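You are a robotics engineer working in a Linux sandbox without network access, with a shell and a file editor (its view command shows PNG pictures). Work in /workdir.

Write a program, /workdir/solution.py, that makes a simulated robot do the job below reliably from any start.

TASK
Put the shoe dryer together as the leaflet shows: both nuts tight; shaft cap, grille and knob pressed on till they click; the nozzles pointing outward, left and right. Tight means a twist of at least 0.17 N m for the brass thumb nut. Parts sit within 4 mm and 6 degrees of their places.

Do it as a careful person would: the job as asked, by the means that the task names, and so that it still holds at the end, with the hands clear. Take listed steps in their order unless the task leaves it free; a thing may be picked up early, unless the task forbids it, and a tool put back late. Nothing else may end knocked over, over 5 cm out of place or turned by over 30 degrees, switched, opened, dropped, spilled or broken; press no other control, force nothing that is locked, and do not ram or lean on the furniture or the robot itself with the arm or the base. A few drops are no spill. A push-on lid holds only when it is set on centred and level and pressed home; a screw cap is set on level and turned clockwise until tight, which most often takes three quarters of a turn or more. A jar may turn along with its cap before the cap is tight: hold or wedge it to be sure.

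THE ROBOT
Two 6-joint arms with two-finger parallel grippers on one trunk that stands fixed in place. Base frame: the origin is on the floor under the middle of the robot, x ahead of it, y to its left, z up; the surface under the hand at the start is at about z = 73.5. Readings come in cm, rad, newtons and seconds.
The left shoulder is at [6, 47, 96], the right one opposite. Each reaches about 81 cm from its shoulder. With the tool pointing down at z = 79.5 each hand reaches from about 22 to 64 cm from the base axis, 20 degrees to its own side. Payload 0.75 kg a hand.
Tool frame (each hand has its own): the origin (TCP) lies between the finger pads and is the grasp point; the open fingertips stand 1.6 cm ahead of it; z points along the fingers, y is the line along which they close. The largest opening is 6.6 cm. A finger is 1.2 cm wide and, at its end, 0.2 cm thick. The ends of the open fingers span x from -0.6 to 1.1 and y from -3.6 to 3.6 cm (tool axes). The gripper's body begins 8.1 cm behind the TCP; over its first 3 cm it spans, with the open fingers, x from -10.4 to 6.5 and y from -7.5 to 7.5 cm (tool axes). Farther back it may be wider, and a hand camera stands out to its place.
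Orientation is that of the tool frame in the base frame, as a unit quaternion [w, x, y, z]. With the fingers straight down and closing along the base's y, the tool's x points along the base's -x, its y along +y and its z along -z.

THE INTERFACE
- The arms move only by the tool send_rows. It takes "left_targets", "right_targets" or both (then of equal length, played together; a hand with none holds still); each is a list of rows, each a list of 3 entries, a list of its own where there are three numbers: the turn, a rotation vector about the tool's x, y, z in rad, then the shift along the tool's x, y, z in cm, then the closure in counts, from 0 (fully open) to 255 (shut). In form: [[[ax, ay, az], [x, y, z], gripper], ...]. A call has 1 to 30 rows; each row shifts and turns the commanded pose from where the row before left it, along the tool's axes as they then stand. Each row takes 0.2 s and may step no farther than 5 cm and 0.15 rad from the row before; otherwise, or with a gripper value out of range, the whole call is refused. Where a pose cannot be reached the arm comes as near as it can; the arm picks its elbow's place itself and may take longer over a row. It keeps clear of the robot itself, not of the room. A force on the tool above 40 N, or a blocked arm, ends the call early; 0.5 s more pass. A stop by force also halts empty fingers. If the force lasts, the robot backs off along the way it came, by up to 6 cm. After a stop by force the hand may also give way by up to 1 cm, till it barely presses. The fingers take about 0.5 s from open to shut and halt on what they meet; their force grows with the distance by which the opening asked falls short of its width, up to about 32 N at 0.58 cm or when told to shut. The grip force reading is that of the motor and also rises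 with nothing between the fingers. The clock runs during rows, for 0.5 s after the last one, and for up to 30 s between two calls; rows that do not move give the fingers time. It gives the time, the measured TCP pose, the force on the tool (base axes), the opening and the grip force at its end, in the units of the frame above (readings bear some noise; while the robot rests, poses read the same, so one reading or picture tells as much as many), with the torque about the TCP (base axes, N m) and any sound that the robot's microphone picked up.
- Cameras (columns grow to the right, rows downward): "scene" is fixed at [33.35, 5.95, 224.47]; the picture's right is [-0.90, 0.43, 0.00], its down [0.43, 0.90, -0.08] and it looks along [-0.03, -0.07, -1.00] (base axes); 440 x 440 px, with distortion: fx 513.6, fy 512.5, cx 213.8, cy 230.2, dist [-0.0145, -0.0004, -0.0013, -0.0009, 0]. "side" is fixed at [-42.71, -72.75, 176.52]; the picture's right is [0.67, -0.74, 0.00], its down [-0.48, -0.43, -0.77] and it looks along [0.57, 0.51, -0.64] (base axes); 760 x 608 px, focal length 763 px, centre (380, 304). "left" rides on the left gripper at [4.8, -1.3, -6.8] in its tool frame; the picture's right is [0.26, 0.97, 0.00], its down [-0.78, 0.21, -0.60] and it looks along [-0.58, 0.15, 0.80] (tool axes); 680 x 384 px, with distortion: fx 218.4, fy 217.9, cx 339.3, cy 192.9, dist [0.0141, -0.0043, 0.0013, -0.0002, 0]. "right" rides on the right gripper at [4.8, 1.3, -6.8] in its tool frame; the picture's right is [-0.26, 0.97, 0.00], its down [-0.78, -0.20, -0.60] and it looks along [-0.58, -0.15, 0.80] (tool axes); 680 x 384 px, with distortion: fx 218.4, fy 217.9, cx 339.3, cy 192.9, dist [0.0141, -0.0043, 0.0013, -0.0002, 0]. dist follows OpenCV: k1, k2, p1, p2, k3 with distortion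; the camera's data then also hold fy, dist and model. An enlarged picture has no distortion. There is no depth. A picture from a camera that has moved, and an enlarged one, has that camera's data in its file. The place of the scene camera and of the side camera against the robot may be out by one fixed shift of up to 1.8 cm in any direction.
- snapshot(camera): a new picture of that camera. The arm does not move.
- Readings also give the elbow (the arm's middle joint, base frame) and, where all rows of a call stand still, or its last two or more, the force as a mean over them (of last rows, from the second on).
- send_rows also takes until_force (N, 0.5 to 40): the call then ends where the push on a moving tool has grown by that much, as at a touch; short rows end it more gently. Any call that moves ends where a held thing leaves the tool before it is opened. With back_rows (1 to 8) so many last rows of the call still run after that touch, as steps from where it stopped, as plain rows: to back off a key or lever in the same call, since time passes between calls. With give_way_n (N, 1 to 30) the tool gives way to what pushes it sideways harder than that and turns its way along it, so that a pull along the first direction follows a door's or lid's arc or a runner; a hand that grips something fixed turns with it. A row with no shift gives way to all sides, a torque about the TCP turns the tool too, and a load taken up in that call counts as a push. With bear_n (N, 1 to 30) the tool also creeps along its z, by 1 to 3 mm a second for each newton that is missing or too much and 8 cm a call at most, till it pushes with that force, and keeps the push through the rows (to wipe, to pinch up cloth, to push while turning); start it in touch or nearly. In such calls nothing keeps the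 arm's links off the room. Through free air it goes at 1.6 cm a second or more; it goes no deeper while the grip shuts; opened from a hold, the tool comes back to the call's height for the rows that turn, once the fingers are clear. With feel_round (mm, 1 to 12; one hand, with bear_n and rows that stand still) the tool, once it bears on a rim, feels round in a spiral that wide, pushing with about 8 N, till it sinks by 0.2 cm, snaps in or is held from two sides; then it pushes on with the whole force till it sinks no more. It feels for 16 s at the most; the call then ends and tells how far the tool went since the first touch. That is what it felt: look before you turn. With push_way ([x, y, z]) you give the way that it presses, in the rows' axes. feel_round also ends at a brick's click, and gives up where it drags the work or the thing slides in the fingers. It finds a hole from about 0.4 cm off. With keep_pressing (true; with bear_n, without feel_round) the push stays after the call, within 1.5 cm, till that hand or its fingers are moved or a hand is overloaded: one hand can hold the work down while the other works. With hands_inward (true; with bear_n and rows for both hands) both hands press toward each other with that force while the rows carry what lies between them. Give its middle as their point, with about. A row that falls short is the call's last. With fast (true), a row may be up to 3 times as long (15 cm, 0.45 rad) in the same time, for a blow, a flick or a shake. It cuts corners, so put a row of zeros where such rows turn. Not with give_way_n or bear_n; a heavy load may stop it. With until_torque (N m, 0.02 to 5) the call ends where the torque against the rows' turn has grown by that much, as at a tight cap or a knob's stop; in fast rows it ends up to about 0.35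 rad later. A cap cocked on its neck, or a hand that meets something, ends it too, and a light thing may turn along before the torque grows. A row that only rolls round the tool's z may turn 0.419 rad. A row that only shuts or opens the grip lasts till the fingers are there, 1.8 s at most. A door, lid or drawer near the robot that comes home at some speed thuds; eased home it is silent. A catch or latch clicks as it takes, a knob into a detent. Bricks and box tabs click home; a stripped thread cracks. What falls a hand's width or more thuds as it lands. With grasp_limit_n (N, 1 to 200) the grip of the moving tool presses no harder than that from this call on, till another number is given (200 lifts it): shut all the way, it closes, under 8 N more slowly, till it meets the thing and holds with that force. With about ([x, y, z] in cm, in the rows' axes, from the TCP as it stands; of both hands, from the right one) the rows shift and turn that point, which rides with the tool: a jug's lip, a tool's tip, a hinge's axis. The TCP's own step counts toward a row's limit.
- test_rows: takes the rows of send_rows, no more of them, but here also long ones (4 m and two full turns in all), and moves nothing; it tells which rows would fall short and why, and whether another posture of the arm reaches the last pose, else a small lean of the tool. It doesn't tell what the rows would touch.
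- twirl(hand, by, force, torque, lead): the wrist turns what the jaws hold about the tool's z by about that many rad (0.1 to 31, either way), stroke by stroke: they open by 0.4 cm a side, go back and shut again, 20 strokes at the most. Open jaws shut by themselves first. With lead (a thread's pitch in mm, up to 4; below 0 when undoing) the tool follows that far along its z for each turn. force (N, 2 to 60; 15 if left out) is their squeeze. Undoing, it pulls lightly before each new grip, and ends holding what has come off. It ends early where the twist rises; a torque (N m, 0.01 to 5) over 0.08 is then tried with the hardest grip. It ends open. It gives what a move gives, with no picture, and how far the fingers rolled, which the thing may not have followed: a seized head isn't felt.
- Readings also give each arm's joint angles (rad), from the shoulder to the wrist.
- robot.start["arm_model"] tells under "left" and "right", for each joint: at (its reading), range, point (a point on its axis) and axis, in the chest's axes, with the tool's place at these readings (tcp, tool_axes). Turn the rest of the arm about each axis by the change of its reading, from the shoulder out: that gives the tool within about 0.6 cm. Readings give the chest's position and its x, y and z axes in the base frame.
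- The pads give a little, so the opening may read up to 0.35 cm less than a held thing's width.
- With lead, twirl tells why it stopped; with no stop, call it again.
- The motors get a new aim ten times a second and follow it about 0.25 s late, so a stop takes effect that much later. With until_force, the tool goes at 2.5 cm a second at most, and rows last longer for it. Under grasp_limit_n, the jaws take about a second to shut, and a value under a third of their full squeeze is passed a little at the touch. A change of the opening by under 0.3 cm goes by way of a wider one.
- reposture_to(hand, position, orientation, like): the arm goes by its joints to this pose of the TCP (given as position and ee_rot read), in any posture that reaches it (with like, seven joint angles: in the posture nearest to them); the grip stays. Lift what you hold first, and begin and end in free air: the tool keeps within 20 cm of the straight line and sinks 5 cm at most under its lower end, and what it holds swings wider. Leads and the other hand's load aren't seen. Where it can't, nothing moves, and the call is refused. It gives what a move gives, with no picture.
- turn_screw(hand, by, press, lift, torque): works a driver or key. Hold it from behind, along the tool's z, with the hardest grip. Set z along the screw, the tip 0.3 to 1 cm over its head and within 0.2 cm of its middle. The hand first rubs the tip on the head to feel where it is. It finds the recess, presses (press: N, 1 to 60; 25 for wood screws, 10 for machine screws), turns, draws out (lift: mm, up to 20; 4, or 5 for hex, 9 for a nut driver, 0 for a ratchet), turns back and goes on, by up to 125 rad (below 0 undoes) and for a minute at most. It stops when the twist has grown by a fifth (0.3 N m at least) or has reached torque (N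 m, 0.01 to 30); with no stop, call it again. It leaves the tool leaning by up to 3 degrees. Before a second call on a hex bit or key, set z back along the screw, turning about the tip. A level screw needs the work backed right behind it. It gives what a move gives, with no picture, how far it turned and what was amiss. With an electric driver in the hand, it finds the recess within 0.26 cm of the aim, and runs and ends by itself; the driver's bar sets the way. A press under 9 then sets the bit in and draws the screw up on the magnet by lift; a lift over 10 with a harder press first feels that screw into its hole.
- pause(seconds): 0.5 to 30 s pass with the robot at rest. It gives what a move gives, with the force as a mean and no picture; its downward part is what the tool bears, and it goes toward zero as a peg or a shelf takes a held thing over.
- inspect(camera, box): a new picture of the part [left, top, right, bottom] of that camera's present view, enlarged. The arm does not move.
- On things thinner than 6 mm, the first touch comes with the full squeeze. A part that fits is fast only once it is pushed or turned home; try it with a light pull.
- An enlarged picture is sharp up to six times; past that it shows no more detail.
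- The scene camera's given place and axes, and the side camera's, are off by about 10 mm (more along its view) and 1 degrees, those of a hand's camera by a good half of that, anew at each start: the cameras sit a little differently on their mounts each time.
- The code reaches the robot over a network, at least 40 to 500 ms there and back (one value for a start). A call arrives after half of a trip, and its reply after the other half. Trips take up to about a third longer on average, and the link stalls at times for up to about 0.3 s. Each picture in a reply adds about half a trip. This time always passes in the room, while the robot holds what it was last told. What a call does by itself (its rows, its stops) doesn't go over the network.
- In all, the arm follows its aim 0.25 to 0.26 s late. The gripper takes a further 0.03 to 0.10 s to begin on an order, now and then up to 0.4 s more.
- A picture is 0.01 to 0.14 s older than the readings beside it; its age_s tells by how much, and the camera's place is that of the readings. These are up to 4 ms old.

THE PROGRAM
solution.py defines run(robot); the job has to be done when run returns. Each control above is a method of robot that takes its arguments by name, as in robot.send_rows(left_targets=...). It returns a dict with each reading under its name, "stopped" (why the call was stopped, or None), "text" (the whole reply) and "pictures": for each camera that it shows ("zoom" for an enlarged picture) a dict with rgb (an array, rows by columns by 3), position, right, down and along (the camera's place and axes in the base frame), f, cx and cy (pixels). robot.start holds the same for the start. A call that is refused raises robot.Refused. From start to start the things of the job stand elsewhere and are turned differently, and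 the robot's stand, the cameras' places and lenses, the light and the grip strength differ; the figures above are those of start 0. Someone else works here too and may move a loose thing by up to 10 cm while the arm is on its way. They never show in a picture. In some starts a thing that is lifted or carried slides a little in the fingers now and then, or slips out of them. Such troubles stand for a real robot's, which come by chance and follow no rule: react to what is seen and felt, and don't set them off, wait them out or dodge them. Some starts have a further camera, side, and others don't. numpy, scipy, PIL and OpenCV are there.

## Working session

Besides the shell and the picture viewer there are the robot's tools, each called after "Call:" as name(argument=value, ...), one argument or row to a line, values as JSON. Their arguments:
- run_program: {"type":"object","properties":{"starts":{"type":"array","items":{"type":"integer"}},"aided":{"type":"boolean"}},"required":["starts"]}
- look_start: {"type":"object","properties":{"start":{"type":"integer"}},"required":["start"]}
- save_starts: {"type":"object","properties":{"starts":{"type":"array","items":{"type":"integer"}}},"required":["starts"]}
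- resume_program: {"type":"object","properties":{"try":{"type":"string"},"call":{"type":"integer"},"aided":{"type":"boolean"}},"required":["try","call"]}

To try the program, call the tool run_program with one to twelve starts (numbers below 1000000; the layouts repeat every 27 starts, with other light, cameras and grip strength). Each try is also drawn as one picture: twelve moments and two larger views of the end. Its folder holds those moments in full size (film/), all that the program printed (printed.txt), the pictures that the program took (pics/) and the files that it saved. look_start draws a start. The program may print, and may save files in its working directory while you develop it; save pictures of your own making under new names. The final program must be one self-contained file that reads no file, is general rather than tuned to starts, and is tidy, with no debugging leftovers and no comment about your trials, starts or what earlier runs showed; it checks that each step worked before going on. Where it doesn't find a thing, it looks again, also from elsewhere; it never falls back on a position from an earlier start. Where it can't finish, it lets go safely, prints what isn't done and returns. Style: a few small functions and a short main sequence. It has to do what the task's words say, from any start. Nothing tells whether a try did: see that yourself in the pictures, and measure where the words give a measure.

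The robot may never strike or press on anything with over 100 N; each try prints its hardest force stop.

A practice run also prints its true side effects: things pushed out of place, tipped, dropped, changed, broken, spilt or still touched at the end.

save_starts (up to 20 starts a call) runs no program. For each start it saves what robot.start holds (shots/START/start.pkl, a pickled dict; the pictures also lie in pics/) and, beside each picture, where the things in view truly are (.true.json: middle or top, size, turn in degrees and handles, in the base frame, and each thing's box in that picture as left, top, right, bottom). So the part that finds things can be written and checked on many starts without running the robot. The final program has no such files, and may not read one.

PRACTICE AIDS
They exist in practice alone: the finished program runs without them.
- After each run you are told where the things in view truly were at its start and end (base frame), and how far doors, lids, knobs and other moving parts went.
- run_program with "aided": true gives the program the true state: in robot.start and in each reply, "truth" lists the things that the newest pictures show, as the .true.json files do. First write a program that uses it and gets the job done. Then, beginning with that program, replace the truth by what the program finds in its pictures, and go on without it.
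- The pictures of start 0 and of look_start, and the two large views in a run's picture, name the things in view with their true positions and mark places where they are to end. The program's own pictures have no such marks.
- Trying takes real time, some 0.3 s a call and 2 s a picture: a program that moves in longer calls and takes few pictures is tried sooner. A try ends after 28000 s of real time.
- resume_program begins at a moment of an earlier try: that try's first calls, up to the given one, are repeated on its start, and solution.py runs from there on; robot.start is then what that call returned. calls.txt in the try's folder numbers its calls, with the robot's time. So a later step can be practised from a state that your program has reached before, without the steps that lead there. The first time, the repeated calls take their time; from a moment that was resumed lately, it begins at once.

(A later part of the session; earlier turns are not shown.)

```bash
cd /workdir && wc -l src/*.py && cat src/j_hands.py
```

```text
   238 src/a_geom.py
   142 src/b_models.py
   212 src/c_track.py
   160 src/d_chain.py
   195 src/e_arm.py
   194 src/f_find.py
   154 src/g_plan.py
   279 src/h_bench.py
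   243 src/i_cell.py
   357 src/j_hands.py
   153 src/k_job.py
  2327 total


# ---------------------------------------------------------------- picking up and putting on

TIGHT_TWIST = 0.24
THREAD_ANGLE = 39.0


def unspun(kind, T, like):
    """A round thing's pose T, turned about its axis to be nearest to another."""
    return pose(T[:3, 3], between(like[:3, 2], T[:3, 2]) @ like[:3, :3]) if kind in ROUND else T


def hover_over(thing, tool):
    """The tool drawn back till its fingertips are clear of the thing."""
    return backed(tool, 3.6 - carry(inv(tool) @ thing.T, thing.shape.corners)[:, 2].min())


def track(cell, arm, thing, reach, tilt=0.7, guesses=()):
    """Measure a resting thing's pose from close by; tell whether it was seen."""
    view = cell.screened(arm.look(thing.middle(), thing.shape.radius + reach), thing)
    tilt, fits = 8 if thing.kind == "nozzle" else tilt, []
    nearer = unit(view.eye - thing.middle())
    for T in [*guesses, thing.T, shifted(thing.T, 0.7 * nearer), shifted(thing.T, -0.7 * nearer)]:
        fits.append(locate(thing.shape, [view], T, doubt((2, 2, 0.3), (tilt, tilt, 15)), reach))
        if fits[-1].score > 0.55 and len(fits) > len(guesses):
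            break
    fit = max(fits, key=lambda fit: fit.score * (fit.count >= 40))
    print("  track", thing.kind, round(fit.score, 2), fit.count, offset(fit.T, thing.T)[:3], offset(fit.T, thing.T)[3:] / DEG)  #dbg
    show(view, (thing.shape, fit.T))  #dbg
    if fit.score < 0.37 or fit.count < 40:
        return False
    thing.T = unspun(thing.kind, fit.T, thing.T)
    return True


def check_hold(arm, view=None, reach=0.6):
    """Measure how the load sits in the fingers; tell by what angle it has turned in them."""
    thing, before, axes = arm.load, arm.load.T, arm.tool()[:3, :3]
    view = view or arm.look(thing.middle(), thing.shape.radius + 0.6)
    fit = locate(thing.shape, [view], before, doubt((0.4, 0.15, 0.3), (2, 3, 3), axes), reach)
    if fit.score < max(0.45, 0.85 * arm.match):
        turned = [nudged(before, np.r_[0, 0, 0, a * DEG * axes[:, 1]], carry(arm.tool(), UP))
                  for a in (0, -6, 6, -12, 12, -20, 20, -30, 30)]
        slid = [locate(thing.shape, [view], T, doubt((1, 0.15, 1), (2, 5, 5), axes), 1.5, 1) for T in turned]
        fit = max([fit] + slid, key=lambda f: f.score * min(1, f.count / (fit.count + 1)) + 0.08 * (f is fit))
    print("  hold", round(fit.score, 2), fit.count, arm.width, offset(inv(arm.tool()) @ fit.T, arm.held) * np.r_[1, 1, 1, [1 / DEG] * 3])  #dbg
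    show(view, (thing.shape, fit.T))  #dbg
    if fit.score > 0.3:
        thing.T = unspun(thing.kind, fit.T, before)
        arm.held, arm.match = inv(arm.tool()) @ thing.T, fit.score
    return norm(offset(thing.T, before)[3:])


def roomy_opening(cell, thing, tool, slacks):
    """The widest of these openings for which there is room round a thing."""
    terrain, tool = cell.bench.terrain(thing), shifted(tool, 0.4 * UP)
    widths = [opening(thing.kind, slack) for slack in slacks]
    return max((w for w in widths if terrain.clearance(carry(tool, hand_points(w))) >= 0.4), default=opening(thing.kind))


def reach_for(cell, arm, thing, tool):
    """Bring the open fingers round a thing, watching it on the way."""
    grip, tilt = inv(thing.T) @ tool, 5 if cell.bench.on_housing(thing) and not thing.slot else 0.7
    arm.closure = closure_for(roomy_opening(cell, thing, tool, (1.1, 1.45, 1.8)))
    cell.travel(arm, shifted(hover_over(thing, tool), UP))
    for look, reach in enumerate((2.0, 1.0, 0.6, 0.6)):
        before = thing.middle()
        if not track(cell, arm, thing, reach, tilt):
            cell.bench.ghosts.append(thing)
            raise Trouble(f"the {thing.kind} is not where it was", thing)
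        arm.glide(hover_over(thing, thing.T @ grip))
        if look and norm(thing.middle() - before) < 0.3:
            break
    arm.glide(backed(thing.T @ grip, 1.4), 1.0, until_force=12)
    if arm.ease(thing.T @ grip, 8) > 0.6:
        arm.glide(hover_over(thing, arm.tool()), 1.0)
        raise Trouble(f"the fingers do not get round the {thing.kind}")
    print("  at pick", offset(arm.tool(), thing.T @ grip)[:3])  #dbg


def pick(cell, move):
    arm, thing = cell.use(move.side), move.thing
    reach_for(cell, arm, thing, move.pick)
    arm.load, arm.held, arm.match = thing, inv(arm.tool()) @ thing.T, 0.7
    arm.grip(0)
    arm.follow(cell.rising(arm, arm.tool(), 4))
    arm.snapped = False
    check_hold(arm)
    return arm


def tool_for(cell, arm, goal):
    """The tool's pose that brings the load to the goal, in the handiest of its like turns."""
    kind = arm.load.kind
    turns = range(0, 360, 6) if kind in ROUND else [0, 180] if kind == "filter" else [0]
    tools = np.array([goal @ flat(0, 0, 0, a * DEG) @ inv(arm.held) for a in turns])
    for terrain, lift in ((cell.bench.terrain(arm.load), 0), (cell.bench.terrain(arm.load), 0.8), (None, 0.8)):
        cost = efforts(arm.chain, tools + pose(lift * UP) - np.eye(4), terrain, opening(kind))
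        if cost.min() < np.inf:
            return tools[cost.argmin()]
    return tools[norm(arm.chain.wrist(tools), axis=1).argmin()]


def goal_for(cell, slot, like):
    """The slot's pose, in the one of its equal turns that is nearest to another pose."""
    goals = [cell.bench.housing.T @ slot.place @ flat(0, 0, 0, a) for a in (0, math.pi * (slot.kind == "filter"))]
    return unspun(slot.kind, min(goals, key=lambda T: norm(T - like)), like)


def sight_seat(cell, arm, slot):
    """The slot's pose and the load's, measured in one enlarged view."""
    goal = goal_for(cell, slot, arm.load.T)
    rim = shifted(goal, UP * (slot.rim - slot.place[2, 3]))[:3, 3]
    view = arm.look((rim + arm.load.middle()) / 2, arm.load.shape.radius + 1.5 + norm(rim - arm.load.middle()) / 2)
    check_hold(arm, view, 0.3)
    if slot.kind == "nozzle":
        base = min((t for t in cell.bench.things if t.slot and "tube" in t.kind), key=lambda t: norm(t.T[:2, 3] - goal[:2, 3]))
        shape, view, unsure, reach = base.shape, cell.screened(view, base), doubt((0.4, 0.4, 0.15), 0.7), 0.8
    else:
        base, (shape, view), unsure, reach = cell.bench.housing, cell.landmark(view), doubt((0.15, 0.15, 0.05), 0.2), 0.3
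    fit = locate(shape, [view], base.T, unsure, reach)
    seen = unspun(base.kind, fit.T, base.T) @ inv(base.T) @ goal if fit.score > 0.3 else goal
    print("  seat", round(fit.score, 2), fit.count, offset(seen, goal)[:3], "load off", offset(arm.load.T, seen) * np.r_[1, 1, 1, [1 / DEG] * 3])  #dbg
    show(view, (shape, fit.T))  #dbg
    if fit.count > 150 and fit.score < 0.2 and slot.kind not in ("nozzle", "lid"):
        raise Trouble(f"the seat of the {slot.kind} is not where it was")
    return seen


class Hunch:
    """Where to try next for a seat, beside the place at which it was seen along a line of sight."""

    def __init__(self, sight):
        steps = np.linspace(-0.6, 0.6, 31)
        self.spots, self.aim = np.stack(np.meshgrid(steps, steps), -1).reshape(-1, 2), np.zeros(2)
        spread = 0.09 ** 2 * np.eye(2) + 0.25 ** 2 * np.outer(sight[:2], sight[:2])
        self.odds = (1 + (self.spots @ inv(spread) * self.spots).sum(1) / 4) ** -3

    def rule_out(self, spot):
        far = norm(self.spots - spot, axis=1)
        self.odds *= 1 - 0.6 * np.exp(-(far / 0.16) ** 2)
        self.aim = self.spots[np.argmax(self.odds * np.exp(-far / 0.5))]


def creep(arm, goal, lift, calm, hunch):
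    """Lower the load in small steps, steering it over its seat and feeling round; tell whether it went in."""
    kind, touches, inside = arm.load.kind, 0, -0.4
    for step in range(45):
        miss, push = offset(goal, arm.load.T), arm.force[2] - calm
        height = -miss[2] - lift
        print("     ", step, -miss[:2], round(height, 2), arm.force, miss[3:] / DEG, hunch.aim)  #dbg
        if arm.snapped or height < inside:
            return True
        if touches > (3 if kind in ("filter", "nozzle", "grille") else 14) or touches and norm(arm.force[:2]) > 15:
            break
        if push > 5 and height < 0.6:
            inside, touches = inside if touches else height - 0.22, touches + 1
            hunch.rule_out(-miss[:2])
        aside, tilt = miss[:2] + hunch.aim, miss[3:] - np.clip(miss[3:], -0.6 * DEG, 0.6 * DEG)
        over = touches or height < -0.1 or norm(aside) < 0.08 + 0.004 * step + 0.5 * max(height - 0.2, 0)
        sink = np.interp(push, (2, 5, 8, 11), (-max(0.14, 0.3 * height), -0.04, 0, 0.1)) if over else 0
        arm.nudge(np.r_[0.7 * aside, sink, 0.4 * tilt], arm.load.T[:3, 3])
    return kind in SNAPPING and height < (0.2 if kind == "grille" else -0.2)


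def lower(arm, level, calm):
    """Take the load straight down till it clicks or bears on something at about this level."""
    goal = np.r_[arm.load.T[:2, 3], level]
    for _ in range(20):
        miss = goal - arm.load.T[:3, 3]
        print("   lower", -miss, arm.force)  #dbg
        if arm.snapped or arm.force[2] - calm > 5 or miss[2] > 0.8:
            break
        aside = 0.7 * (miss[:2] - np.clip(miss[:2], -0.12, 0.12))
        arm.nudge(np.r_[aside, np.clip(0.4 * miss[2], -0.6, -0.15), 0, 0, 0], arm.load.T[:3, 3])


def press(arm, level, lift, calm):
    """Push the load down till it clicks or sits; tell whether it is in."""
    thing = arm.load
    if thing.kind == "filter" and check_hold(arm) > 3 * DEG:
        return False
    lower(arm, level, calm)
    for force in range(6, 36 if thing.kind in SNAPPING else 14, 2):
        if arm.snapped or thing.kind not in SNAPPING and thing.T[2, 3] < level + 0.25:
            break
        arm.bear(force * UP, arm.held[:3, 3])
        print("   press", force, round(thing.T[2, 3] - level, 2), arm.force, arm.lag / DEG)  #dbg
    if thing.kind in SNAPPING:
        return arm.snapped
    check_hold(arm)
    print("   in", round(thing.T[2, 3] - level, 2), thing.T[:3, 2])  #dbg
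    return thing.T[2, 3] < level + max(0.45 * lift, 0.45) and angle_between(thing.T[:3, 2], UP) < 5 * DEG


def let_go(cell, arm):
    """Open as wide as there is room, and draw back. The least pull would undo a click, so that push stays on."""
    thing, arm.load = arm.load, None
    if not arm.snapped:
        arm.relax()
    arm.grip(roomy_opening(cell, thing, arm.tool(), (1.1, 1.5, 2.0, 2.6)))
    arm.glide(hover_over(thing, arm.tool()), 1.0)
    thing.fast = arm.snapped and thing.kind in SNAPPING


def put_down(cell, arm, goal):
    thing, tool = arm.load, tool_for(cell, arm, goal)
    goal, arm.snapped = tool @ arm.held, False
    cell.travel(arm, shifted(tool, 3 * UP))
    check_hold(arm)
    calm = arm.force[2]
    arm.glide(shifted(goal, UP) @ inv(arm.held), 1.0, until_force=10)
    lower(arm, goal[2, 3], calm)
    if thing.T[2, 3] > goal[2, 3] + 1:
        raise Trouble(f"something keeps the {thing.kind} off the table")
    let_go(cell, arm)
    if not track(cell, arm, thing, 1.5):
        raise Trouble(f"the {thing.kind} did not stay where it was put", thing)


def insert(cell, arm, slot):
    """Bring the load to its slot and put it in."""
    lift, hunch = slot.rim - slot.place[2, 3], None
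    for attempt in range(3 if slot.kind == "lid" else 7):
        above = shifted(tool_for(cell, arm, cell.bench.housing.T @ slot.place), UP * (lift + 3))
        if not attempt or norm((above - arm.tool())[:3, 3]) > 1.5:
            cell.travel(arm, above)
        if slot.kind != "lid" and not cell.keep_sight(arm):
            continue
        arm.glide(shifted(sight_seat(cell, arm, slot), UP * (lift + 0.8)) @ inv(arm.held), 0.7)
        goal, calm = sight_seat(cell, arm, slot), arm.force[2]
        hunch = hunch or Hunch(unit((goal - arm.camera())[:3, 3]))
        cell.calibration.doubt_housing(0.1, 0.2 * DEG)
        if creep(arm, goal, lift, calm, hunch) and press(arm, goal[2, 3], lift, calm):
            return
        arm.glide(shifted(arm.tool(), UP * (goal[2, 3] + lift + 3 - arm.load.T[2, 3])), 0.7)
    raise Trouble(f"the {slot.kind} does not go in")


def confirm(cell, arm, thing, slot):
    """Look at a thing that should be in its slot, and note it as fitted if it is; tell whether it was seen."""
    if slot.kind != "lid":
        cell.sight_housing(arm, 3)
    if not thing.fast and not track(cell, arm, thing, 1.0, 4, [goal_for(cell, slot, thing.T)]):
        return False
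    goal = goal_for(cell, slot, thing.T)
    miss = offset(thing.T, goal, thing.shape.middle)
    print("  FINAL", thing.kind, thing.fast, miss * np.r_[1, 1, 1, [1 / DEG] * 3])  #dbg
    sits = norm(miss[:2]) < 0.8 and miss[2] < 0.5 and abs(miss[3:]).max() < 4.5 * DEG
    if thing.fast or sits and slot.kind not in SNAPPING:
        thing.slot, thing.T = slot, goal
    return True


def mount(cell, arm, slot):
    """Fit the load into its slot, let go and see that it sits."""
    thing = arm.load
    insert(cell, arm, slot)
    let_go(cell, arm)
    if not confirm(cell, arm, thing, slot):
        raise Trouble(f"the {thing.kind} is not to be seen in its place", thing)
    if not thing.slot:
        raise Trouble(f"the {thing.kind} does not sit right")


def nut_pose(cell, nut):
    """Where a nut should be on its stud after the turns that it has had."""
    return shifted(goal_for(cell, nut.slot, nut.T), -UP * THREAD * min(1, nut.turned / THREAD_ANGLE))


def wrench(arm, place, idle):
    """Twist on in small steps with the hardest grip; tell whether the nut stands a tight twist."""
    arm.grip(0)
    aim = arm.q
    for _ in range(14):
        print("    wrench", round(arm.q[5], 3), "twist", round(arm.twist, 2), "idle", round(idle, 2), arm.force, arm.width)  #dbg
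        if arm.twist > TIGHT_TWIST + max(idle, 0.04):
            return True
        last, aim = aim, arm.pivoted(aim + np.eye(6)[5] * (0.1 if arm.twist < 0.15 else 0.05), PADS, place)
        arm.lead(aim - last)
    return False


def stroke(arm, nut, angle):
    """Grip the nut, turn it by up to this angle and open; tell whether it proved tight."""
    place, first = nut.T[:3, 3], arm.q[5]
    arm.sweep(first + 0.1, PADS, place)
    idle = arm.twist
    arm.grip(2.0)
    if nut.turned < 7:
        arm.nudge(np.array([0, 0, -0.12, 0, 0, 0]), place)
    stopped = arm.sweep(first + angle, PADS, place, until_torque=0.12)
    nut.turned += arm.q[5] - first - 0.1
    print("   stroke", round(nut.turned, 1), "twist", round(arm.twist, 2), "idle", round(idle, 2), arm.force, arm.width, str(stopped)[:70])  #dbg
    tight = "torque" in (stopped or "") and wrench(arm, place, idle)
    arm.grip(3.8)
    return tight


def tighten(cell, nut):
    """Run a nut down in strokes till it proves tight twice in a row."""
    top, nut.T, proofs = goal_for(cell, nut.slot, nut.T), nut_pose(cell, nut), 0
    cost, side, tool, angle = cell.bench.strokes(top, cell.bench.terrain(nut))
    if cost == np.inf:
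        raise Trouble("no hand gets over the nut")
    print("TIGHTEN", side, round(cost, 1), angle, tool[:3, 2])  #dbg
    arm = cell.use(side)
    reach_for(cell, arm, nut, tool)
    first = arm.q[5]
    for _ in range(math.ceil(46 / angle) + 8):
        proofs = proofs + 1 if stroke(arm, nut, angle) else 0
        arm.sweep(first, PADS, nut.T[:3, 3])
        if proofs == 2:
            break
        track(cell, arm, nut, 0.5)
        centred = shifted(tool, (nut.T - top)[:3, 3] * (1, 1, 0))
        print("   nut", offset(nut.T, nut_pose(cell, nut))[:3], "tool", offset(arm.tool(), centred, PADS) * np.r_[1, 1, 1, [1 / DEG] * 3])  #dbg
        if norm(offset(arm.tool(), centred, PADS) * (1, 1, 1, 7, 7, 7)) > 0.4:
            arm.ease(centred, 8)
    arm.glide(hover_over(nut, arm.tool()), 1.0)
    cell.calibration.doubt_housing(0.3, 1 * DEG)
    cell.sight_housing(arm, 3)
    seat = shifted(goal_for(cell, nut.slot, nut.T), -THREAD * UP)
    if not track(cell, arm, nut, 1.0, 0.7, [seat]):
        raise Trouble("the nut is not on its stud", nut)
    print("  TIGHT", proofs, round(nut.turned, 1), offset(nut.T, seat)[:3])  #dbg
    nut.fast = proofs == 2 and (nut.T[2, 3] < seat[2, 3] + 0.4 or nut.turned > 0.85 * THREAD_ANGLE)
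    nut.T = seat
    if not nut.fast:
        raise Trouble("the nut is not tight yet")


def tug(cell, site):
    """Slide the housing to the site by one of its walls."""
    housing = cell.bench.housing
    site = pose(site[:3, 3], housing.T[:3, :3])
    move = cell.bench.tugs(site, cell.bench.terrain())
    if move.cost == np.inf:
        raise Trouble("no hand gets at the housing's wall")
    arm, grip = cell.use(move.side), inv(housing.T) @ move.pick
    arm.closure = closure_for(2.2)
    cell.travel(arm, backed(move.pick, 5))
    if not cell.keep_sight(arm):
        raise Trouble("the housing is not where it was")
    arm.glide(backed(housing.T @ grip, 3))
    if arm.ease(housing.T @ grip, 8) < 0.7:
        arm.grip(0)
        grip = inv(housing.T) @ arm.tool()
        arm.glide(site @ grip, 1.0)
        print("  tugged", offset(arm.tool(), site @ grip) * np.r_[1, 1, 1, [1 / DEG] * 3], arm.force, arm.reply["stopped"])  #dbg
        arm.relax()
        cell.calibration.doubt_housing(1.5, 6 * DEG, arm.tool() @ inv(grip))
        cell.shift_housing(cell.calibration.housing())
        arm.grip(2.2)
    arm.glide(backed(arm.tool(), 5))
    cell.study_housing(move.side)
```

```bash
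cd /workdir && cat src/k_job.py && cat exp/common.py exp/on.py exp/full.py
```

```text
# ---------------------------------------------------------------- the job

def carry_out(cell, move):
    if move.cost == np.inf:
        raise Trouble("there is no way to get at the part")
    print("MOVE", move.thing.kind, move.side, bool(move.slot), round(move.cost, 1), move.pick[:3, 3], move.pick[:3, 2], move.goal[:3, 3])  #dbg
    if move.slot and move.slot.kind == "lid":
        arm = cell.use(move.side)
        cell.travel(arm, shifted(move.goal @ inv(move.thing.T) @ move.pick, 5 * UP))
        cell.keep_sight(arm)
    arm = pick(cell, move)
    if move.slot:
        mount(cell, arm, move.slot)
    else:
        put_down(cell, arm, move.goal)


def free_hands(cell):
    """Set down whatever is held."""
    for arm in cell.arms.values():
        if arm.load:
            put_down(cell, arm, cell.bench.parking(arm.load, arm.chain, arm.held))
        elif arm.width < 1.5:
            arm.grip(1.8)


def look_for_lost(cell, thing, slot):
    """Look from close by for a thing that was lost over the housing: in its slot, then beside it."""
    bench, place = cell.bench, thing.middle()
    level = FEET + (DECK if bench.fitted(SLOTS["lid"][0]) else RIM if thing.kind == "lid" else 0.55)
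    thing.slot = None
    if slot and slot.kind == thing.kind:
        thing.T = goal_for(cell, slot, thing.T)
        arm = cell.peer(thing.middle(), np.array([6, 9, 13]) + thing.shape.radius)
        if confirm(cell, arm, thing, slot):
            return bench.things.append(thing)
    place[2] = TABLE + level
    cell.scan(cell.peer(place, (14, 18, 24)), thing.kind, (bench.housing.middle(), 15), level)


def recover(cell, lost, slot):
    """After trouble: empty the hands, and find out where everything is."""
    free_hands(cell)
    while lost:
        thing = lost.pop()
        if thing in cell.bench.things:
            cell.bench.things.remove(thing)
        if box_gaps(cell.bench.housing.T, thing.middle()[None, :2])[0] < 2 and thing.T[2, 3] > TABLE + 0.3:
            look_for_lost(cell, thing, slot)
    cell.take_stock()


def persist(cell, step, done, slot=None):
    """Repeat a step till it is done."""
    troubles, lost, shaken = 0, [], False
    for _ in range(20):
        try:
            if shaken:
                recover(cell, lost, slot)
            if done():
                return
            shaken = False
            step()
        except Trouble as trouble:
            print("Trouble:", trouble)
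            troubles, shaken = troubles + 1, True
            lost += [trouble.lost] if trouble.lost else []
            cell.bench.failed += [cell.arms[cell.busy].tool()] if cell.busy else []
            if troubles > 6:
                raise
    raise Trouble("the parts keep being in each other's way")


def bring_in_reach(cell):
    """Clear a way and slide the housing to where the arms can do every step."""
    bench = cell.bench
    for kind in GRIPS:
        for _ in range(bench.missing(kind)):
            cell.search(kind)
    site = bench.best_site()
    bench.reserved = bench.swept(site)
    print("SITE", bench.housing.T[:3, 3], site[:3, 3])  #dbg

    def step():
        way = [thing for thing in bench.loose() if bench.in_path(site, carry(thing.T, thing.shape.corners))]
        carry_out(cell, cheapest(bench.aside(thing, []) for thing in way)) if way else tug(cell, site)

    persist(cell, step, lambda: norm((bench.housing.T - site)[:2, 3]) < 1.5)
    bench.reserved = []


def is_done(bench, slot):
    thing = bench.fitted(slot)
    return thing is not None and (thing.fast or slot.kind != "nut")


def fill(cell, slot):
    def step():
        if cell.bench.fitted(slot):
            return tighten(cell, cell.bench.fitted(slot))
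        if not cell.bench.loose(slot.kind):
            cell.search(slot.kind)
        move = cell.bench.next_move(slot)
        carry_out(cell, move)
        if move.slot is not slot:
            move.thing.slot = None

    persist(cell, step, lambda: is_done(cell.bench, slot), slot)
    print("== done", slot.kind, "call", cell.robot.n, "cpu", round(time.process_time()), "wall", round(time.time() - T0))  #dbg


def review(cell):
    """See from above that no nozzle has been brushed since it was put on; look closer at any that seems so."""
    bench, view = cell.bench, cell.overview()
    housing = cell.fit_housing(view, 0, ON_TABLE).T
    for slot in SLOTS["nozzle"]:
        nozzle, T = bench.fitted(slot), housing @ slot.place
        view.blockers = [hull for thing in bench.things if thing is not nozzle for hull in thing.hulls()]
        fit = locate(nozzle.shape, [view], T, doubt((1, 1, 0.1), (1, 1, 15)), 1.0)
        print("  REVIEW", round(fit.score, 2), offset(fit.T, T) * np.r_[1, 1, 1, [1 / DEG] * 3])  #dbg
        if fit.score < 0.25 or abs(offset(fit.T, T)[5]) > 4 * DEG:
            bench.things.remove(nozzle)
            look_for_lost(cell, nozzle, slot)
            fill(cell, slot)


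def stand_down(cell):
    """Leave the hands empty and clear, as far as that can be done."""
    for step in (free_hands, free_hands, lambda cell: cell.use(None)):
        try:
            step(cell)
        except (Trouble, ValueError, cell.robot.Refused) as trouble:
            print("Trouble:", trouble)


def run(robot):
    cell = Cell(robot)
    try:
        cell.start()
        save(cell, "survey")  #dbg
        bring_in_reach(cell)
        for slots in SLOTS.values():
            for slot in cell.bench.in_order(slots):
                fill(cell, slot)
        review(cell)
    except (Trouble, ValueError, robot.Refused) as trouble:
        import traceback; traceback.print_exc(file=sys.stdout)  #dbg
        print("Stopped:", trouble)
    stand_down(cell)
    undone = [slot.kind for slot in ALL_SLOTS if not is_done(cell.bench, slot)]
    print("Not done: " + ", ".join(undone) if undone else "The shoe dryer is put together.")


import pickle,sys,os
np.set_printoptions(precision=2,suppress=True,linewidth=200)
SHOWN=[0]; CALLS=[0]; TRUTH={}; AUDITS=[0]
NAMES={'dryer housing':'housing','dryer lid':'lid','yellow fan wheel':'fan','red shaft cap':'cap','blue filter':'filter','green charcoal pot':'pot','long air tube':'long tube','short air tube':'short tube','orange nozzle':'nozzle'}
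def audit(cell,view):
    n=cell.robot.n; tr={(t['name'],)+tuple(np.round(t['centre'])):t for k in range(n-9,n+1) for t in TRUTH.get(k,[])}
    for t in tr.values():
        k=NAMES.get(t['name']); c=np.array(t['centre'])
        if k:
            d=min([norm((x.middle()-c)[:2]) for x in cell.bench.all(k)],default=99)
            if d>(1.2 if k!='nozzle' else 1.8 if t.get('tilt',0)<5 else 3.5): print('  AUDIT',k,c,t.get('tilt',0),round(d,1))
    if AUDITS[0]<3: pickle.dump(dict(pic=view.dump,camera=view.camera,truth=list(tr.values()),start={k:v for k,v in cell.robot.start.items() if k!='pictures'}),open('over%d.pkl'%AUDITS[0],'wb'))
    AUDITS[0]+=1; show(view,*[(t.shape,t.T) for t in cell.bench.things])
def show(view,*fits):
    im=(255*(view.rgb[:,:,::-1]/255.)**0.7).astype('u1').copy()
    for shape,T in fits:
        rows=view.visible(shape,T,3000)
        if len(rows):
            _,at,n=view.project(rows,T); d,s=view.nearest_edges(at,n,rows[:,6],3)
            for a,dd,ss in zip(at,d,s): cv2.circle(im,tuple(np.round(a*4).astype(int)),3,(0,255,0) if abs(dd)<1.5 and ss>.25 else (0,0,255),-1,cv2.LINE_AA,2)
    os.makedirs('o',exist_ok=True); cv2.imwrite('o/%03d.jpg'%SHOWN[0],im); print('     [o%03d] c%d'%(SHOWN[0],CALLS[0])); SHOWN[0]+=1
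class Counted:
    def __init__(s,robot,n=0): s.r,s.n,s.start,s.Refused=robot,n,robot.start,robot.Refused
    def __getattr__(s,k):
        f=getattr(s.r,k)
        def g(**kw):
            s.n+=1; CALLS[0]=s.n; r=f(**kw); s.last=r
            for t in r.get('truth',[]): TRUTH.setdefault(s.n,[]).append(t)
            for l in r['text'].splitlines():
                if any(w in l.lower() for w in('sound','click','heard','thud','short','crack')): print('    TEXT',s.n,l[:300])
            return r
        return g
def save(cell,tag):
    b=cell.bench; slots=[s for v in SLOTS.values() for s in v]
    st=dict(n=cell.robot.n,start=cell.robot.start,cal=(cell.calibration.state,cell.calibration.cover),busy=cell.busy,ground=b.ground,table=b.table,
      things=[(t.kind,t.T,[i for i,s in enumerate(slots) if s is t.slot]) for t in b.things],
      stiction={s:a.stiction for s,a in cell.arms.items()},arms={s:(a.lag,a.closure,b.things.index(a.load) if a.load else None,a.held,a.reply) for s,a in cell.arms.items()})
    import gzip; pickle.dump(st,gzip.open(f'st_{tag}.pkl','wb',1)); print('== saved',tag,'call',cell.robot.n,flush=True)
def restore(robot,f):
    import gzip; st=pickle.load(gzip.open(f)); robot=Counted(robot,st['n']); robot.start=st['start']; cell=Cell(robot); b=cell.bench; slots=[s for v in SLOTS.values() for s in v]
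    cell.calibration.state,cell.calibration.cover=st['cal']; cell.busy,b.ground,b.table=st['busy'],st['ground'],st['table']
    for k,T,i in st['things']: b.things.append(Thing(k,T)); b.things[-1].slot=slots[i[0]] if i else None
    for s,(lag,cl,ld,held,reply) in st['arms'].items():
        a=cell.arms[s]; a.lag,a.closure,a.load,a.held=lag,cl,None if ld is None else b.things[ld],held; a.note(reply)
        if 'stiction' in st: a.stiction=st['stiction'][s]
    return cell
def logged(f):
    def run(robot):
        sys.stdout=open('log.txt','w',buffering=1)
        try: f(robot)
        except Exception:
            import traceback; traceback.print_exc(file=sys.stdout)
        finally: sys.stdout.close(); sys.stdout=sys.__stdout__
    return run
def brief(r): return ' | '.join(l for l in r['text'].splitlines() if not any(l.startswith(w) for w in('left_pos','right_pos','left_ee','right_ee','chest','left_joint','right_joint','left_elbow','right_elbow','left_mean','right_mean','left_grasp','right_grasp')))
START=int(os.getcwd().split('start')[-1]) if 'start' in os.getcwd() else -1
_fill=fill
def fill(cell,slot):
    try: _fill(cell,slot)
    except Exception:
        import traceback; traceback.print_exc(file=sys.stdout); print('Trouble: GAVE UP',slot.kind)
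        if slot.kind=='lid': raise
        try: free_hands(cell); cell.take_stock()
        except Exception: traceback.print_exc(file=sys.stdout); raise
import time
T0=time.time(); _run=run
@logged
def run(robot): _run(Counted(robot))
```

```bash
cd /workdir && cat src/a_geom.py src/b_models.py
```

```text
import collections
import functools
import itertools
import math
import re

import cv2
import numpy as np
from scipy.interpolate import CubicSpline
from scipy.spatial import ConvexHull
from scipy.spatial.transform import Rotation

TABLE = 73.5
UP = np.array([0.0, 0.0, 1.0])
DEG = math.pi / 180
inv = np.linalg.inv
norm = np.linalg.norm


# ---------------------------------------------------------------- poses

def pose(place=(0, 0, 0), axes=None):
    T = np.eye(4)
    T[:3, 3] = place
    if axes is not None:
        T[:3, :3] = axes
    return T


def turn(vector):
    return cv2.Rodrigues(np.array(vector, float))[0]


def turn_of(axes):
    return Rotation.from_matrix(axes).as_rotvec()


def cross(a, b):
    return a[..., [1, 2, 0]] * b[..., [2, 0, 1]] - a[..., [2, 0, 1]] * b[..., [1, 2, 0]]


def flat(x, y, z, yaw=0.0):
    return pose((x, y, z), turn((0, 0, yaw)))


def yaw_of(T):
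    return math.atan2(T[1, 0] - T[0, 1], T[0, 0] + T[1, 1])


def unit(v):
    return v / np.maximum(norm(v, axis=-1, keepdims=True), 1e-9)


def carry(T, points):
    return np.asarray(points, float) @ T[:3, :3].T + T[:3, 3]


def shifted(T, shift):
    return pose(T[:3, 3] + shift, T[:3, :3])


def nudged(T, step, pivot):
    """T shifted by step[:3] and turned by step[3:] about pivot."""
    R = turn(step[3:])
    return pose(pivot + step[:3] + R @ (T[:3, 3] - pivot), R @ T[:3, :3])


def offset(T, start, point=(0, 0, 0)):
    """Shift of a body point and turn that lead from start to T."""
    return np.r_[carry(T, point) - carry(start, point), turn_of(T[:3, :3] @ start[:3, :3].T)]


def between(a, b):
    """The shortest turn from direction a to direction b."""
    axis = cross(a, b)
    return turn(unit(axis) * math.atan2(norm(axis), np.dot(a, b)))


def angle_between(a, b):
    return math.atan2(norm(cross(a, b)), np.dot(a, b))


# ---------------------------------------------------------------- shapes

class Hull:
    """A convex solid."""

    def __init__(self, corners, planes=None):
        if planes is None:
            hull = ConvexHull(corners)
            corners = hull.points[hull.vertices]
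            planes = np.unique(hull.equations.round(5), axis=0)
        self.corners, self.planes = corners, planes
        self.middle = corners.mean(0)
        self.radius = norm(corners - self.middle, axis=1).max()

    def moved(self, T):
        normals = self.planes[:, :3] @ T[:3, :3].T
        return Hull(carry(T, self.corners), np.c_[normals, self.planes[:, 3] - normals @ T[:3, 3]])

    def gap(self, points):
        return (points @ self.planes[:, :3].T + self.planes[:, 3]).max(-1)

    def hides(self, points, eye, skin=0.04):
        rays = eye - points
        along = np.clip(((self.middle - points) * rays).sum(1) / (rays * rays).sum(1), 0, 1)
        hidden = norm(points + along[:, None] * rays - self.middle, axis=1) < self.radius
        if hidden.any():
            height = points[hidden] @ self.planes[:, :3].T + self.planes[:, 3] + skin
            rate = rays[hidden] @ self.planes[:, :3].T
            cut = -height / np.where(abs(rate) < 1e-9, 1e-9, rate)
            enter = np.where(rate < 0, cut, 0).max(1)
            hidden[hidden] = np.maximum(enter, 0) < np.where(rate >= 0, cut, 1).min(1)
        return hidden


class Shape:
    """What a thing shows: sharp edges (point, tangent, shade), round sections whose
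    outline depends on the view (centre, axis, shade, radius, taper) and solid hulls.
    Shade is 1 where the inner (left) side is the lighter one, -1 the darker, 0 either."""

    def __init__(self, edges=(), sections=(), hulls=()):
        self.edges = np.reshape(edges, (-1, 7))
        self.sections = np.reshape(sections, (-1, 9))
        self.hulls = list(hulls)

    def __add__(self, other):
        return Shape(np.r_[self.edges, other.edges], np.r_[self.sections, other.sections],
                     self.hulls + other.hulls)

    def moved(self, T):
        def move(rows):
            return np.c_[carry(T, rows[:, :3]), rows[:, 3:6] @ T[:3, :3].T, rows[:, 6:]]
        return Shape(move(self.edges), move(self.sections), [h.moved(T) for h in self.hulls])

    def at(self, *places):
        return sum((self.moved(flat(*p)) for p in places), Shape())

    def corners(self):
        return np.concatenate([h.corners for h in self.hulls] or [self.edges[:, :3]])

    def middle(self):
        return (self.corners.min(0) + self.corners.max(0)) / 2

    def radius(self):
        return norm(self.corners - self.middle, axis=1).max()

    def body(self):
        """Points spread through the inside."""
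        points = np.random.default_rng(0).uniform(self.corners.min(0), self.corners.max(0), (1000, 3))
        return points[np.min([h.gap(points) for h in self.hulls], 0) < -0.08][:40]

    def contours(self, eye):
        """Points and tangents of all edges and outlines, as seen from eye."""
        centre, axis, shade, radius, taper = np.split(self.sections, [3, 6, 7, 8], axis=1)
        rise = ((eye - centre) * axis).sum(1, keepdims=True)
        across = eye - centre - rise * axis
        cos = (radius + taper * rise) / np.maximum(norm(across, axis=1, keepdims=True), 1e-6)
        sin = np.sqrt(np.clip(1 - cos ** 2, 0, 1))
        rows = [self.edges]
        for side in (-1, 1):
            out = cos * unit(across) + side * sin * cross(axis, unit(across))
            point = centre + radius * out
            tangent = unit(cross(eye - point, out - taper * axis))
            rows.append(np.c_[point, tangent, shade][abs(cos[:, 0]) < 0.97])
        return np.concatenate(rows)


def circle(radius, z, shade=0, count=None):
    a = np.linspace(0, 2 * math.pi, count or 16 + 12 * round(radius * 2), endpoint=False)
    return Shape([(radius * math.cos(t), radius * math.sin(t), z, -math.sin(t), math.cos(t), 0, shade) for t in a])


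def path(points, shade=0, spacing=0.25):
    shape = Shape()
    for a, b in itertools.pairwise(np.array(points, float)):
        count = max(1, round(norm(b - a) / spacing))
        shape += Shape([(*(a + (k + 0.5) / count * (b - a)), *unit(b - a), shade) for k in range(count)])
    return shape


def rectangle(x, y, z, shade=0, corner=0.0, spacing=0.25):
    """The level outline from -x to x and -y to y, its corners rounded."""
    angles = np.linspace(0, math.pi / 2, 4 if corner else 1)
    points = [(a * (x - corner) + corner * math.cos(t), b * (y - corner) + corner * math.sin(t), z)
              for k, (a, b) in enumerate([(1, 1), (-1, 1), (-1, -1), (1, -1)]) for t in angles + k * math.pi / 2]
    return path(points + points[:1], shade, spacing)


def solid(*spans):
    return Shape(hulls=[Hull(np.array(list(itertools.product(*spans)), float))])


def block(x, y, low, high, shade=0, spacing=0.25):
    shape = solid((-x, x), (-y, y), (low, high)) + rectangle(x, y, high, shade, 0, spacing)
    for a, b in itertools.product((-x, x), (-y, y)):
        shape += path([(a, b, low), (a, b, high)], 0, spacing)
    return shape


def cone(r0, z0, r1, z1, shade=0, spacing=0.2):
    count = max(1, round((z1 - z0) / spacing))
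    steps = (np.arange(count) + 0.5) / count
    sections = [(0, 0, z0 + s * (z1 - z0), 0, 0, 1, shade, r0 + s * (r1 - r0), (r1 - r0) / (z1 - z0)) for s in steps]
    corners = np.r_[circle(r0, z0, 0, 14).edges, circle(r1, z1, 0, 14).edges][:, :3]
    return Shape(sections=sections, hulls=[Hull(corners)])


def rod(radius, low, high, shade=0, spacing=0.2):
    return cone(radius, low, radius, high, shade, spacing)


def ring(inner, outer, z):
    """A level ring that is lighter than what lies beside it."""
    return circle(inner, z, -1) + circle(outer, z, 1)


def bead(edges, radius, shade=0):
    """A rounded edge whose middle line runs along the given edges."""
    rows = edges.edges
    return Shape(sections=np.c_[rows[:, :6], np.tile((shade, radius, 0), (len(rows), 1))])


def horn(knots, count=28):
    """A bent pipe through the knots (x, z, radius); also the pose of its mouth."""
    curve = CubicSpline(np.linspace(0, 1, len(knots)), knots)
    steps = np.linspace(0, 1, count + 1)
    sections, frames = [], []
    for (x, z, r), (dx, dz, dr) in zip(curve(steps), curve(steps, 1)):
        frames.append(pose((x, 0, z), turn((0, math.atan2(dx, dz), 0))))
        sections.append((x, 0, z, *frames[-1][:3, 2], 0, r, dr / math.hypot(dx, dz)))
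    rims = [circle(s[7] - 0.02, 0, 0, 12).moved(T).edges[:, :3] for s, T in zip(sections, frames)]
    hulls = [Hull(np.r_[a, b]) for a, b in itertools.pairwise(rims[::4])]
    return Shape(sections=sections, hulls=hulls), frames[-1]


# ---------------------------------------------------------------- the parts (cm, origin under the middle)

FEET, RIM, DECK, SPIGOT = 0.2, 6.0, 6.4, 2.0
RINGS = [(9.2, 0), (-9.2, 0)]
GUIDES = [(4.2, 0), (-4.2, 0)]
STUDS = [(0, 5.6), (0, -5.6)]
TIMER = (5.2, -5.2)
SPIGOTS = [(10.2, 4.0), (-10.2, 4.0), (10.2, -4.0), (-10.2, -4.0)]
PEGS = [(x, 0) for x in (-10.65, -3.55, 3.55, 10.65)]
MARKS = {"housing": block(1.49, 1.28, 0.4, 5.12, 1, 0.3).at((5.22, -5.3, 0)),
         "lid": circle(0.435, 0.4, -1).at((*TIMER, 0)), "nut": circle(0.32, 1.56, -1, 30)}
PLATFORM = solid((-20, 17.5), (-61, 61), (76.8, 84.2)) + rod(9, 84.2, 100).at((6, 47, 0), (6, -47, 0))


def at_height(spots, z):
    return [(x, y, z) for x, y in spots]


def pin(radius, low, high, face, shade):
    return rod(radius, low, high - 0.2, shade) + circle(face, high, 1)


def box_shape():
    """The outside of the housing."""
    shape = rectangle(13.35, 7.45, 0.1, -1, 0.9, 0.5) + solid((-13.2, 13.2), (-7.2, 7.2), (0, 0.4))
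    for k in (-1, 1):
        shape += solid((-13.0, 13.0), (k * 7.1, k * 7.5), (0.2, 5.85))
        shape += solid((k * 13.1, k * 13.5), (-7.0, 7.0), (0.2, 5.85))
    return shape


def pins_shape():
    """The studs and the timer's shaft."""
    return (pin(0.24, RIM, 7.85, 0.21, 0).at(*at_height(STUDS, 0))
            + pin(0.295, 5.2, 7.3, 0.21, -1).at((*TIMER, 0)))


def inside_shape():
    """What the open housing shows."""
    corners = [(0.79, 2.72), (0.79, 3.59), (-0.79, 3.59), (-0.79, 2.72), (-0.49, 2.72), (-0.49, 3.31),
               (0.49, 3.31), (0.49, 2.72), (0.79, 2.72)]
    guide = path(at_height(corners, 3.4), 1) + solid((-0.75, 0.75), (3.35, 3.55), (0.4, 3.3))
    return (bead(rectangle(13.3, 7.28, 5.8, 0, 0.65, 0.4), 0.16)
            + ring(2.09, 2.41, 1.5).at(*at_height(RINGS, 0))
            + guide.at(*[(x, y, 0, a) for x, y in GUIDES for a in (0, math.pi)])
            + circle(2.04, 1.53, 1) + pin(0.29, 1.7, 4.75, 0.19, -1)
            + (rod(0.79, 0.4, RIM, -1, 0.4) + circle(0.79, RIM)).at(*at_height(STUDS, 0))
            + MARKS["housing"])


def lid_shape():
    spigot = (rod(1.3, 0.4, 2.15) + cone(1.3, 2.15, 1.19, 2.6) + ring(0.98, 1.19, 2.6) + circle(1.3, 0.4, -1))
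    return (solid((-13.5, 13.5), (-7.5, 7.5), (0, 0.4)) + rectangle(13.5, 7.5, 0.4, 1, 0, 0.4)
            + circle(2.37, 0.4, -1) + circle(0.36, 0.4, -1).at(*at_height(STUDS, 0))
            + MARKS["lid"] + spigot.at(*at_height(SPIGOTS, 0)))


def filter_shape():
    window = (path([(2.8, -0.38, 0.4), (2.8, -0.38, 4.38), (0.2, -0.38, 4.38), (0.2, -0.38, 0.4)], -1, 0.2)
              + path([(0.2, -0.27, 0.4), (2.8, -0.27, 0.4)], -1))
    half = (window.at((0, 0, 0), (-3, 0, 0)) + path([(-3.17, -0.38, 4.77), (3.17, -0.38, 4.77)], 1)
            + path([(3.18, -0.3, 4.78), (3.18, 0.3, 4.78)], 1, 0.06) + path([(3.18, -0.3, 0.02), (3.18, 0.3, 0.02)], 0, 0.06)
            + path([(3.18, -0.38, 4.7), (3.18, -0.38, 0.02), (-3.18, -0.38, 0.02), (-3.18, -0.38, 4.7)]))
    half += solid((2.8, 3.2), (-0.4, 0.4), (0, 4.8))
    return (half.at((0, 0, 0, 0), (0, 0, 0, math.pi)) + solid((-3.2, 3.2), (-0.28, 0.28), (0, 4.8))
            + solid((-3.2, 3.2), (-0.4, 0.4), (4.38, 4.8)))


def grille_shape():
    rings = sum((circle(r, 1.17) for r in (2.19, 1.8, 1.59, 1.2, 0.99, 0.6)), Shape())
    return rod(2.8, 0.28, 1.17) + circle(2.8, 0.28) + circle(2.8, 1.17) + rod(2.3, 0, 0.28) + rings


def tube_shape(height):
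    shoulder = height - SPIGOT
    return (rod(1.7, 0, shoulder - 0.04, -1) + circle(1.71, 0, -1) + circle(1.68, shoulder - 0.04)
            + rod(1.3, shoulder, height - 0.3) + circle(1.14, height) + circle(1.03, height, -1))


def nozzle_shape():
    pipe, mouth = horn([(-0.03, 2.4, 1.74), (0.275, 4.1, 1.59), (1.125, 5.165, 1.484),
                        (2.67, 5.93, 1.287), (4.21, 6.455, 1.036)])
    opening = circle(0.87, 0.03, -1, 40) + circle(0.98, 0.03, 0, 40)
    return pipe + opening.moved(mouth) + rod(1.72, 0, 2.4) + circle(1.72, 0)


SHAPES = {
    "housing": box_shape() + pins_shape() + inside_shape(),
    "closed housing": box_shape() + pins_shape() + lid_shape().at((0, 0, RIM)),
    "lid": lid_shape(),
    "fan": (Shape(hulls=rod(2.7, 0, 2.2).hulls) + ring(2.09, 2.7, 2.2) + ring(0.35, 0.7, 2.2)
            + circle(2.68, 0) + circle(2.7, 2.0, 1)),
    "cap": (rod(0.7, 0, 1.2, 0, 0.1) + circle(0.7, 0, 0, 40) + circle(0.7, 1.2, 0, 40)
            + cone(0.7, 1.2, 0.37, 1.5) + circle(0.37, 1.5, 1, 30)),
    "filter": filter_shape(),
    "pot": rod(2.0, 0, 4.0) + circle(1.99, 0.05) + bead(circle(1.8, 3.97), 0.2) + Shape(hulls=rod(1.85, 4, 4.2).hulls),
    "nut": (rod(1.19, 0.66, 1.56, 0, 0.1) + circle(1.19, 0.66, 0, 50) + circle(1.17, 1.56, 0, 70) + MARKS["nut"]
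            + Shape(hulls=rod(0.55, 0, 0.66).hulls)),
    "grille": grille_shape(),
    "knob": rod(1.2, 0, 1.35, 0, 0.1) + circle(1.19, 0, 0, 50) + circle(1.14, 1.46, 1, 70),
    "long tube": tube_shape(14.2),
    "short tube": tube_shape(8.2),
    "nozzle": nozzle_shape(),
    "rack": block(12.6, 2.4, 0, 0.8, 1, 0.4) + (rod(1.1, 0.8, 2.0) + circle(1.1, 2.0)).at(*at_height(PEGS, 0)),
    "stand": block(2.7, 3.8, 0, 2.4),
}


def finger_edges(width):
    """The fingers' outline as the hand camera sees it, in the tool frame."""
    shape = Shape()
    for k in (-1, 1):
        corners = [(1.49, 1.58, -1.5), (0.89, 0.15, 1.6), (0.89, 0, 1.6), (-0.12, 0, 1.6), (-2.09, 0.56, -4)]
        shape += path([(x, k * (width / 2 + y), z) for x, y, z in corners], -k, 0.12)
    return shape


FINGER = np.array([(1.6, -0.15, 0.9, 0, 0.2), (-1.5, -1.25, 1.5, 0.3, 1.6),
                   (-5.5, -2.9, 3.1, 0.7, 3.1), (-8.1, -3, 3, 0.9, 3.1)])
PALM = [((-3, 3), (-8.2, 8.2), (-11, -8)), ((-11, -3), (-2.9, 2.9), (-14.5, -9.6)),
        ((3, 6.7), (-2.7, 2.7), (-11, -6.5)), ((-3.8, 3.8), (-3.8, 3.8), (-24, -11))]
PALM_HULLS = [solid(*spans).hulls[0] for spans in PALM]


def finger_hulls(width, margin=0.0):
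    return [Hull(np.array([(x, k * (width / 2 + y), z + margin) for z, x0, x1, y0, y1 in FINGER
                           for x in (x0 - margin, x1 + margin) for y in (y0 - margin, y1 + margin)])) for k in (-1, 1)]


@functools.cache
def hand_points(width):
    """Points on the skin of the hand, in the tool frame; the fingers come first."""
    points = []
    for z in (1.6, 1.1, 0.5, -0.2, -1, -2, -3.2, -4.5, -6):
        x0, x1, y0, y1 = (np.interp(-z, -FINGER[:, 0], column) for column in FINGER.T[1:])
        points += [(x, k * (width / 2 + y), z) for x in np.linspace(x0, x1, 3) for y in (y0, y1) for k in (-1, 1)]
    for spans in PALM:
        grid = itertools.product(*[np.linspace(a, b, 2 + int((b - a) / 2.8)) for a, b in spans])
        points += [p for p in grid if any(v in span for v, span in zip(p, spans))]
    return np.array(points)
```

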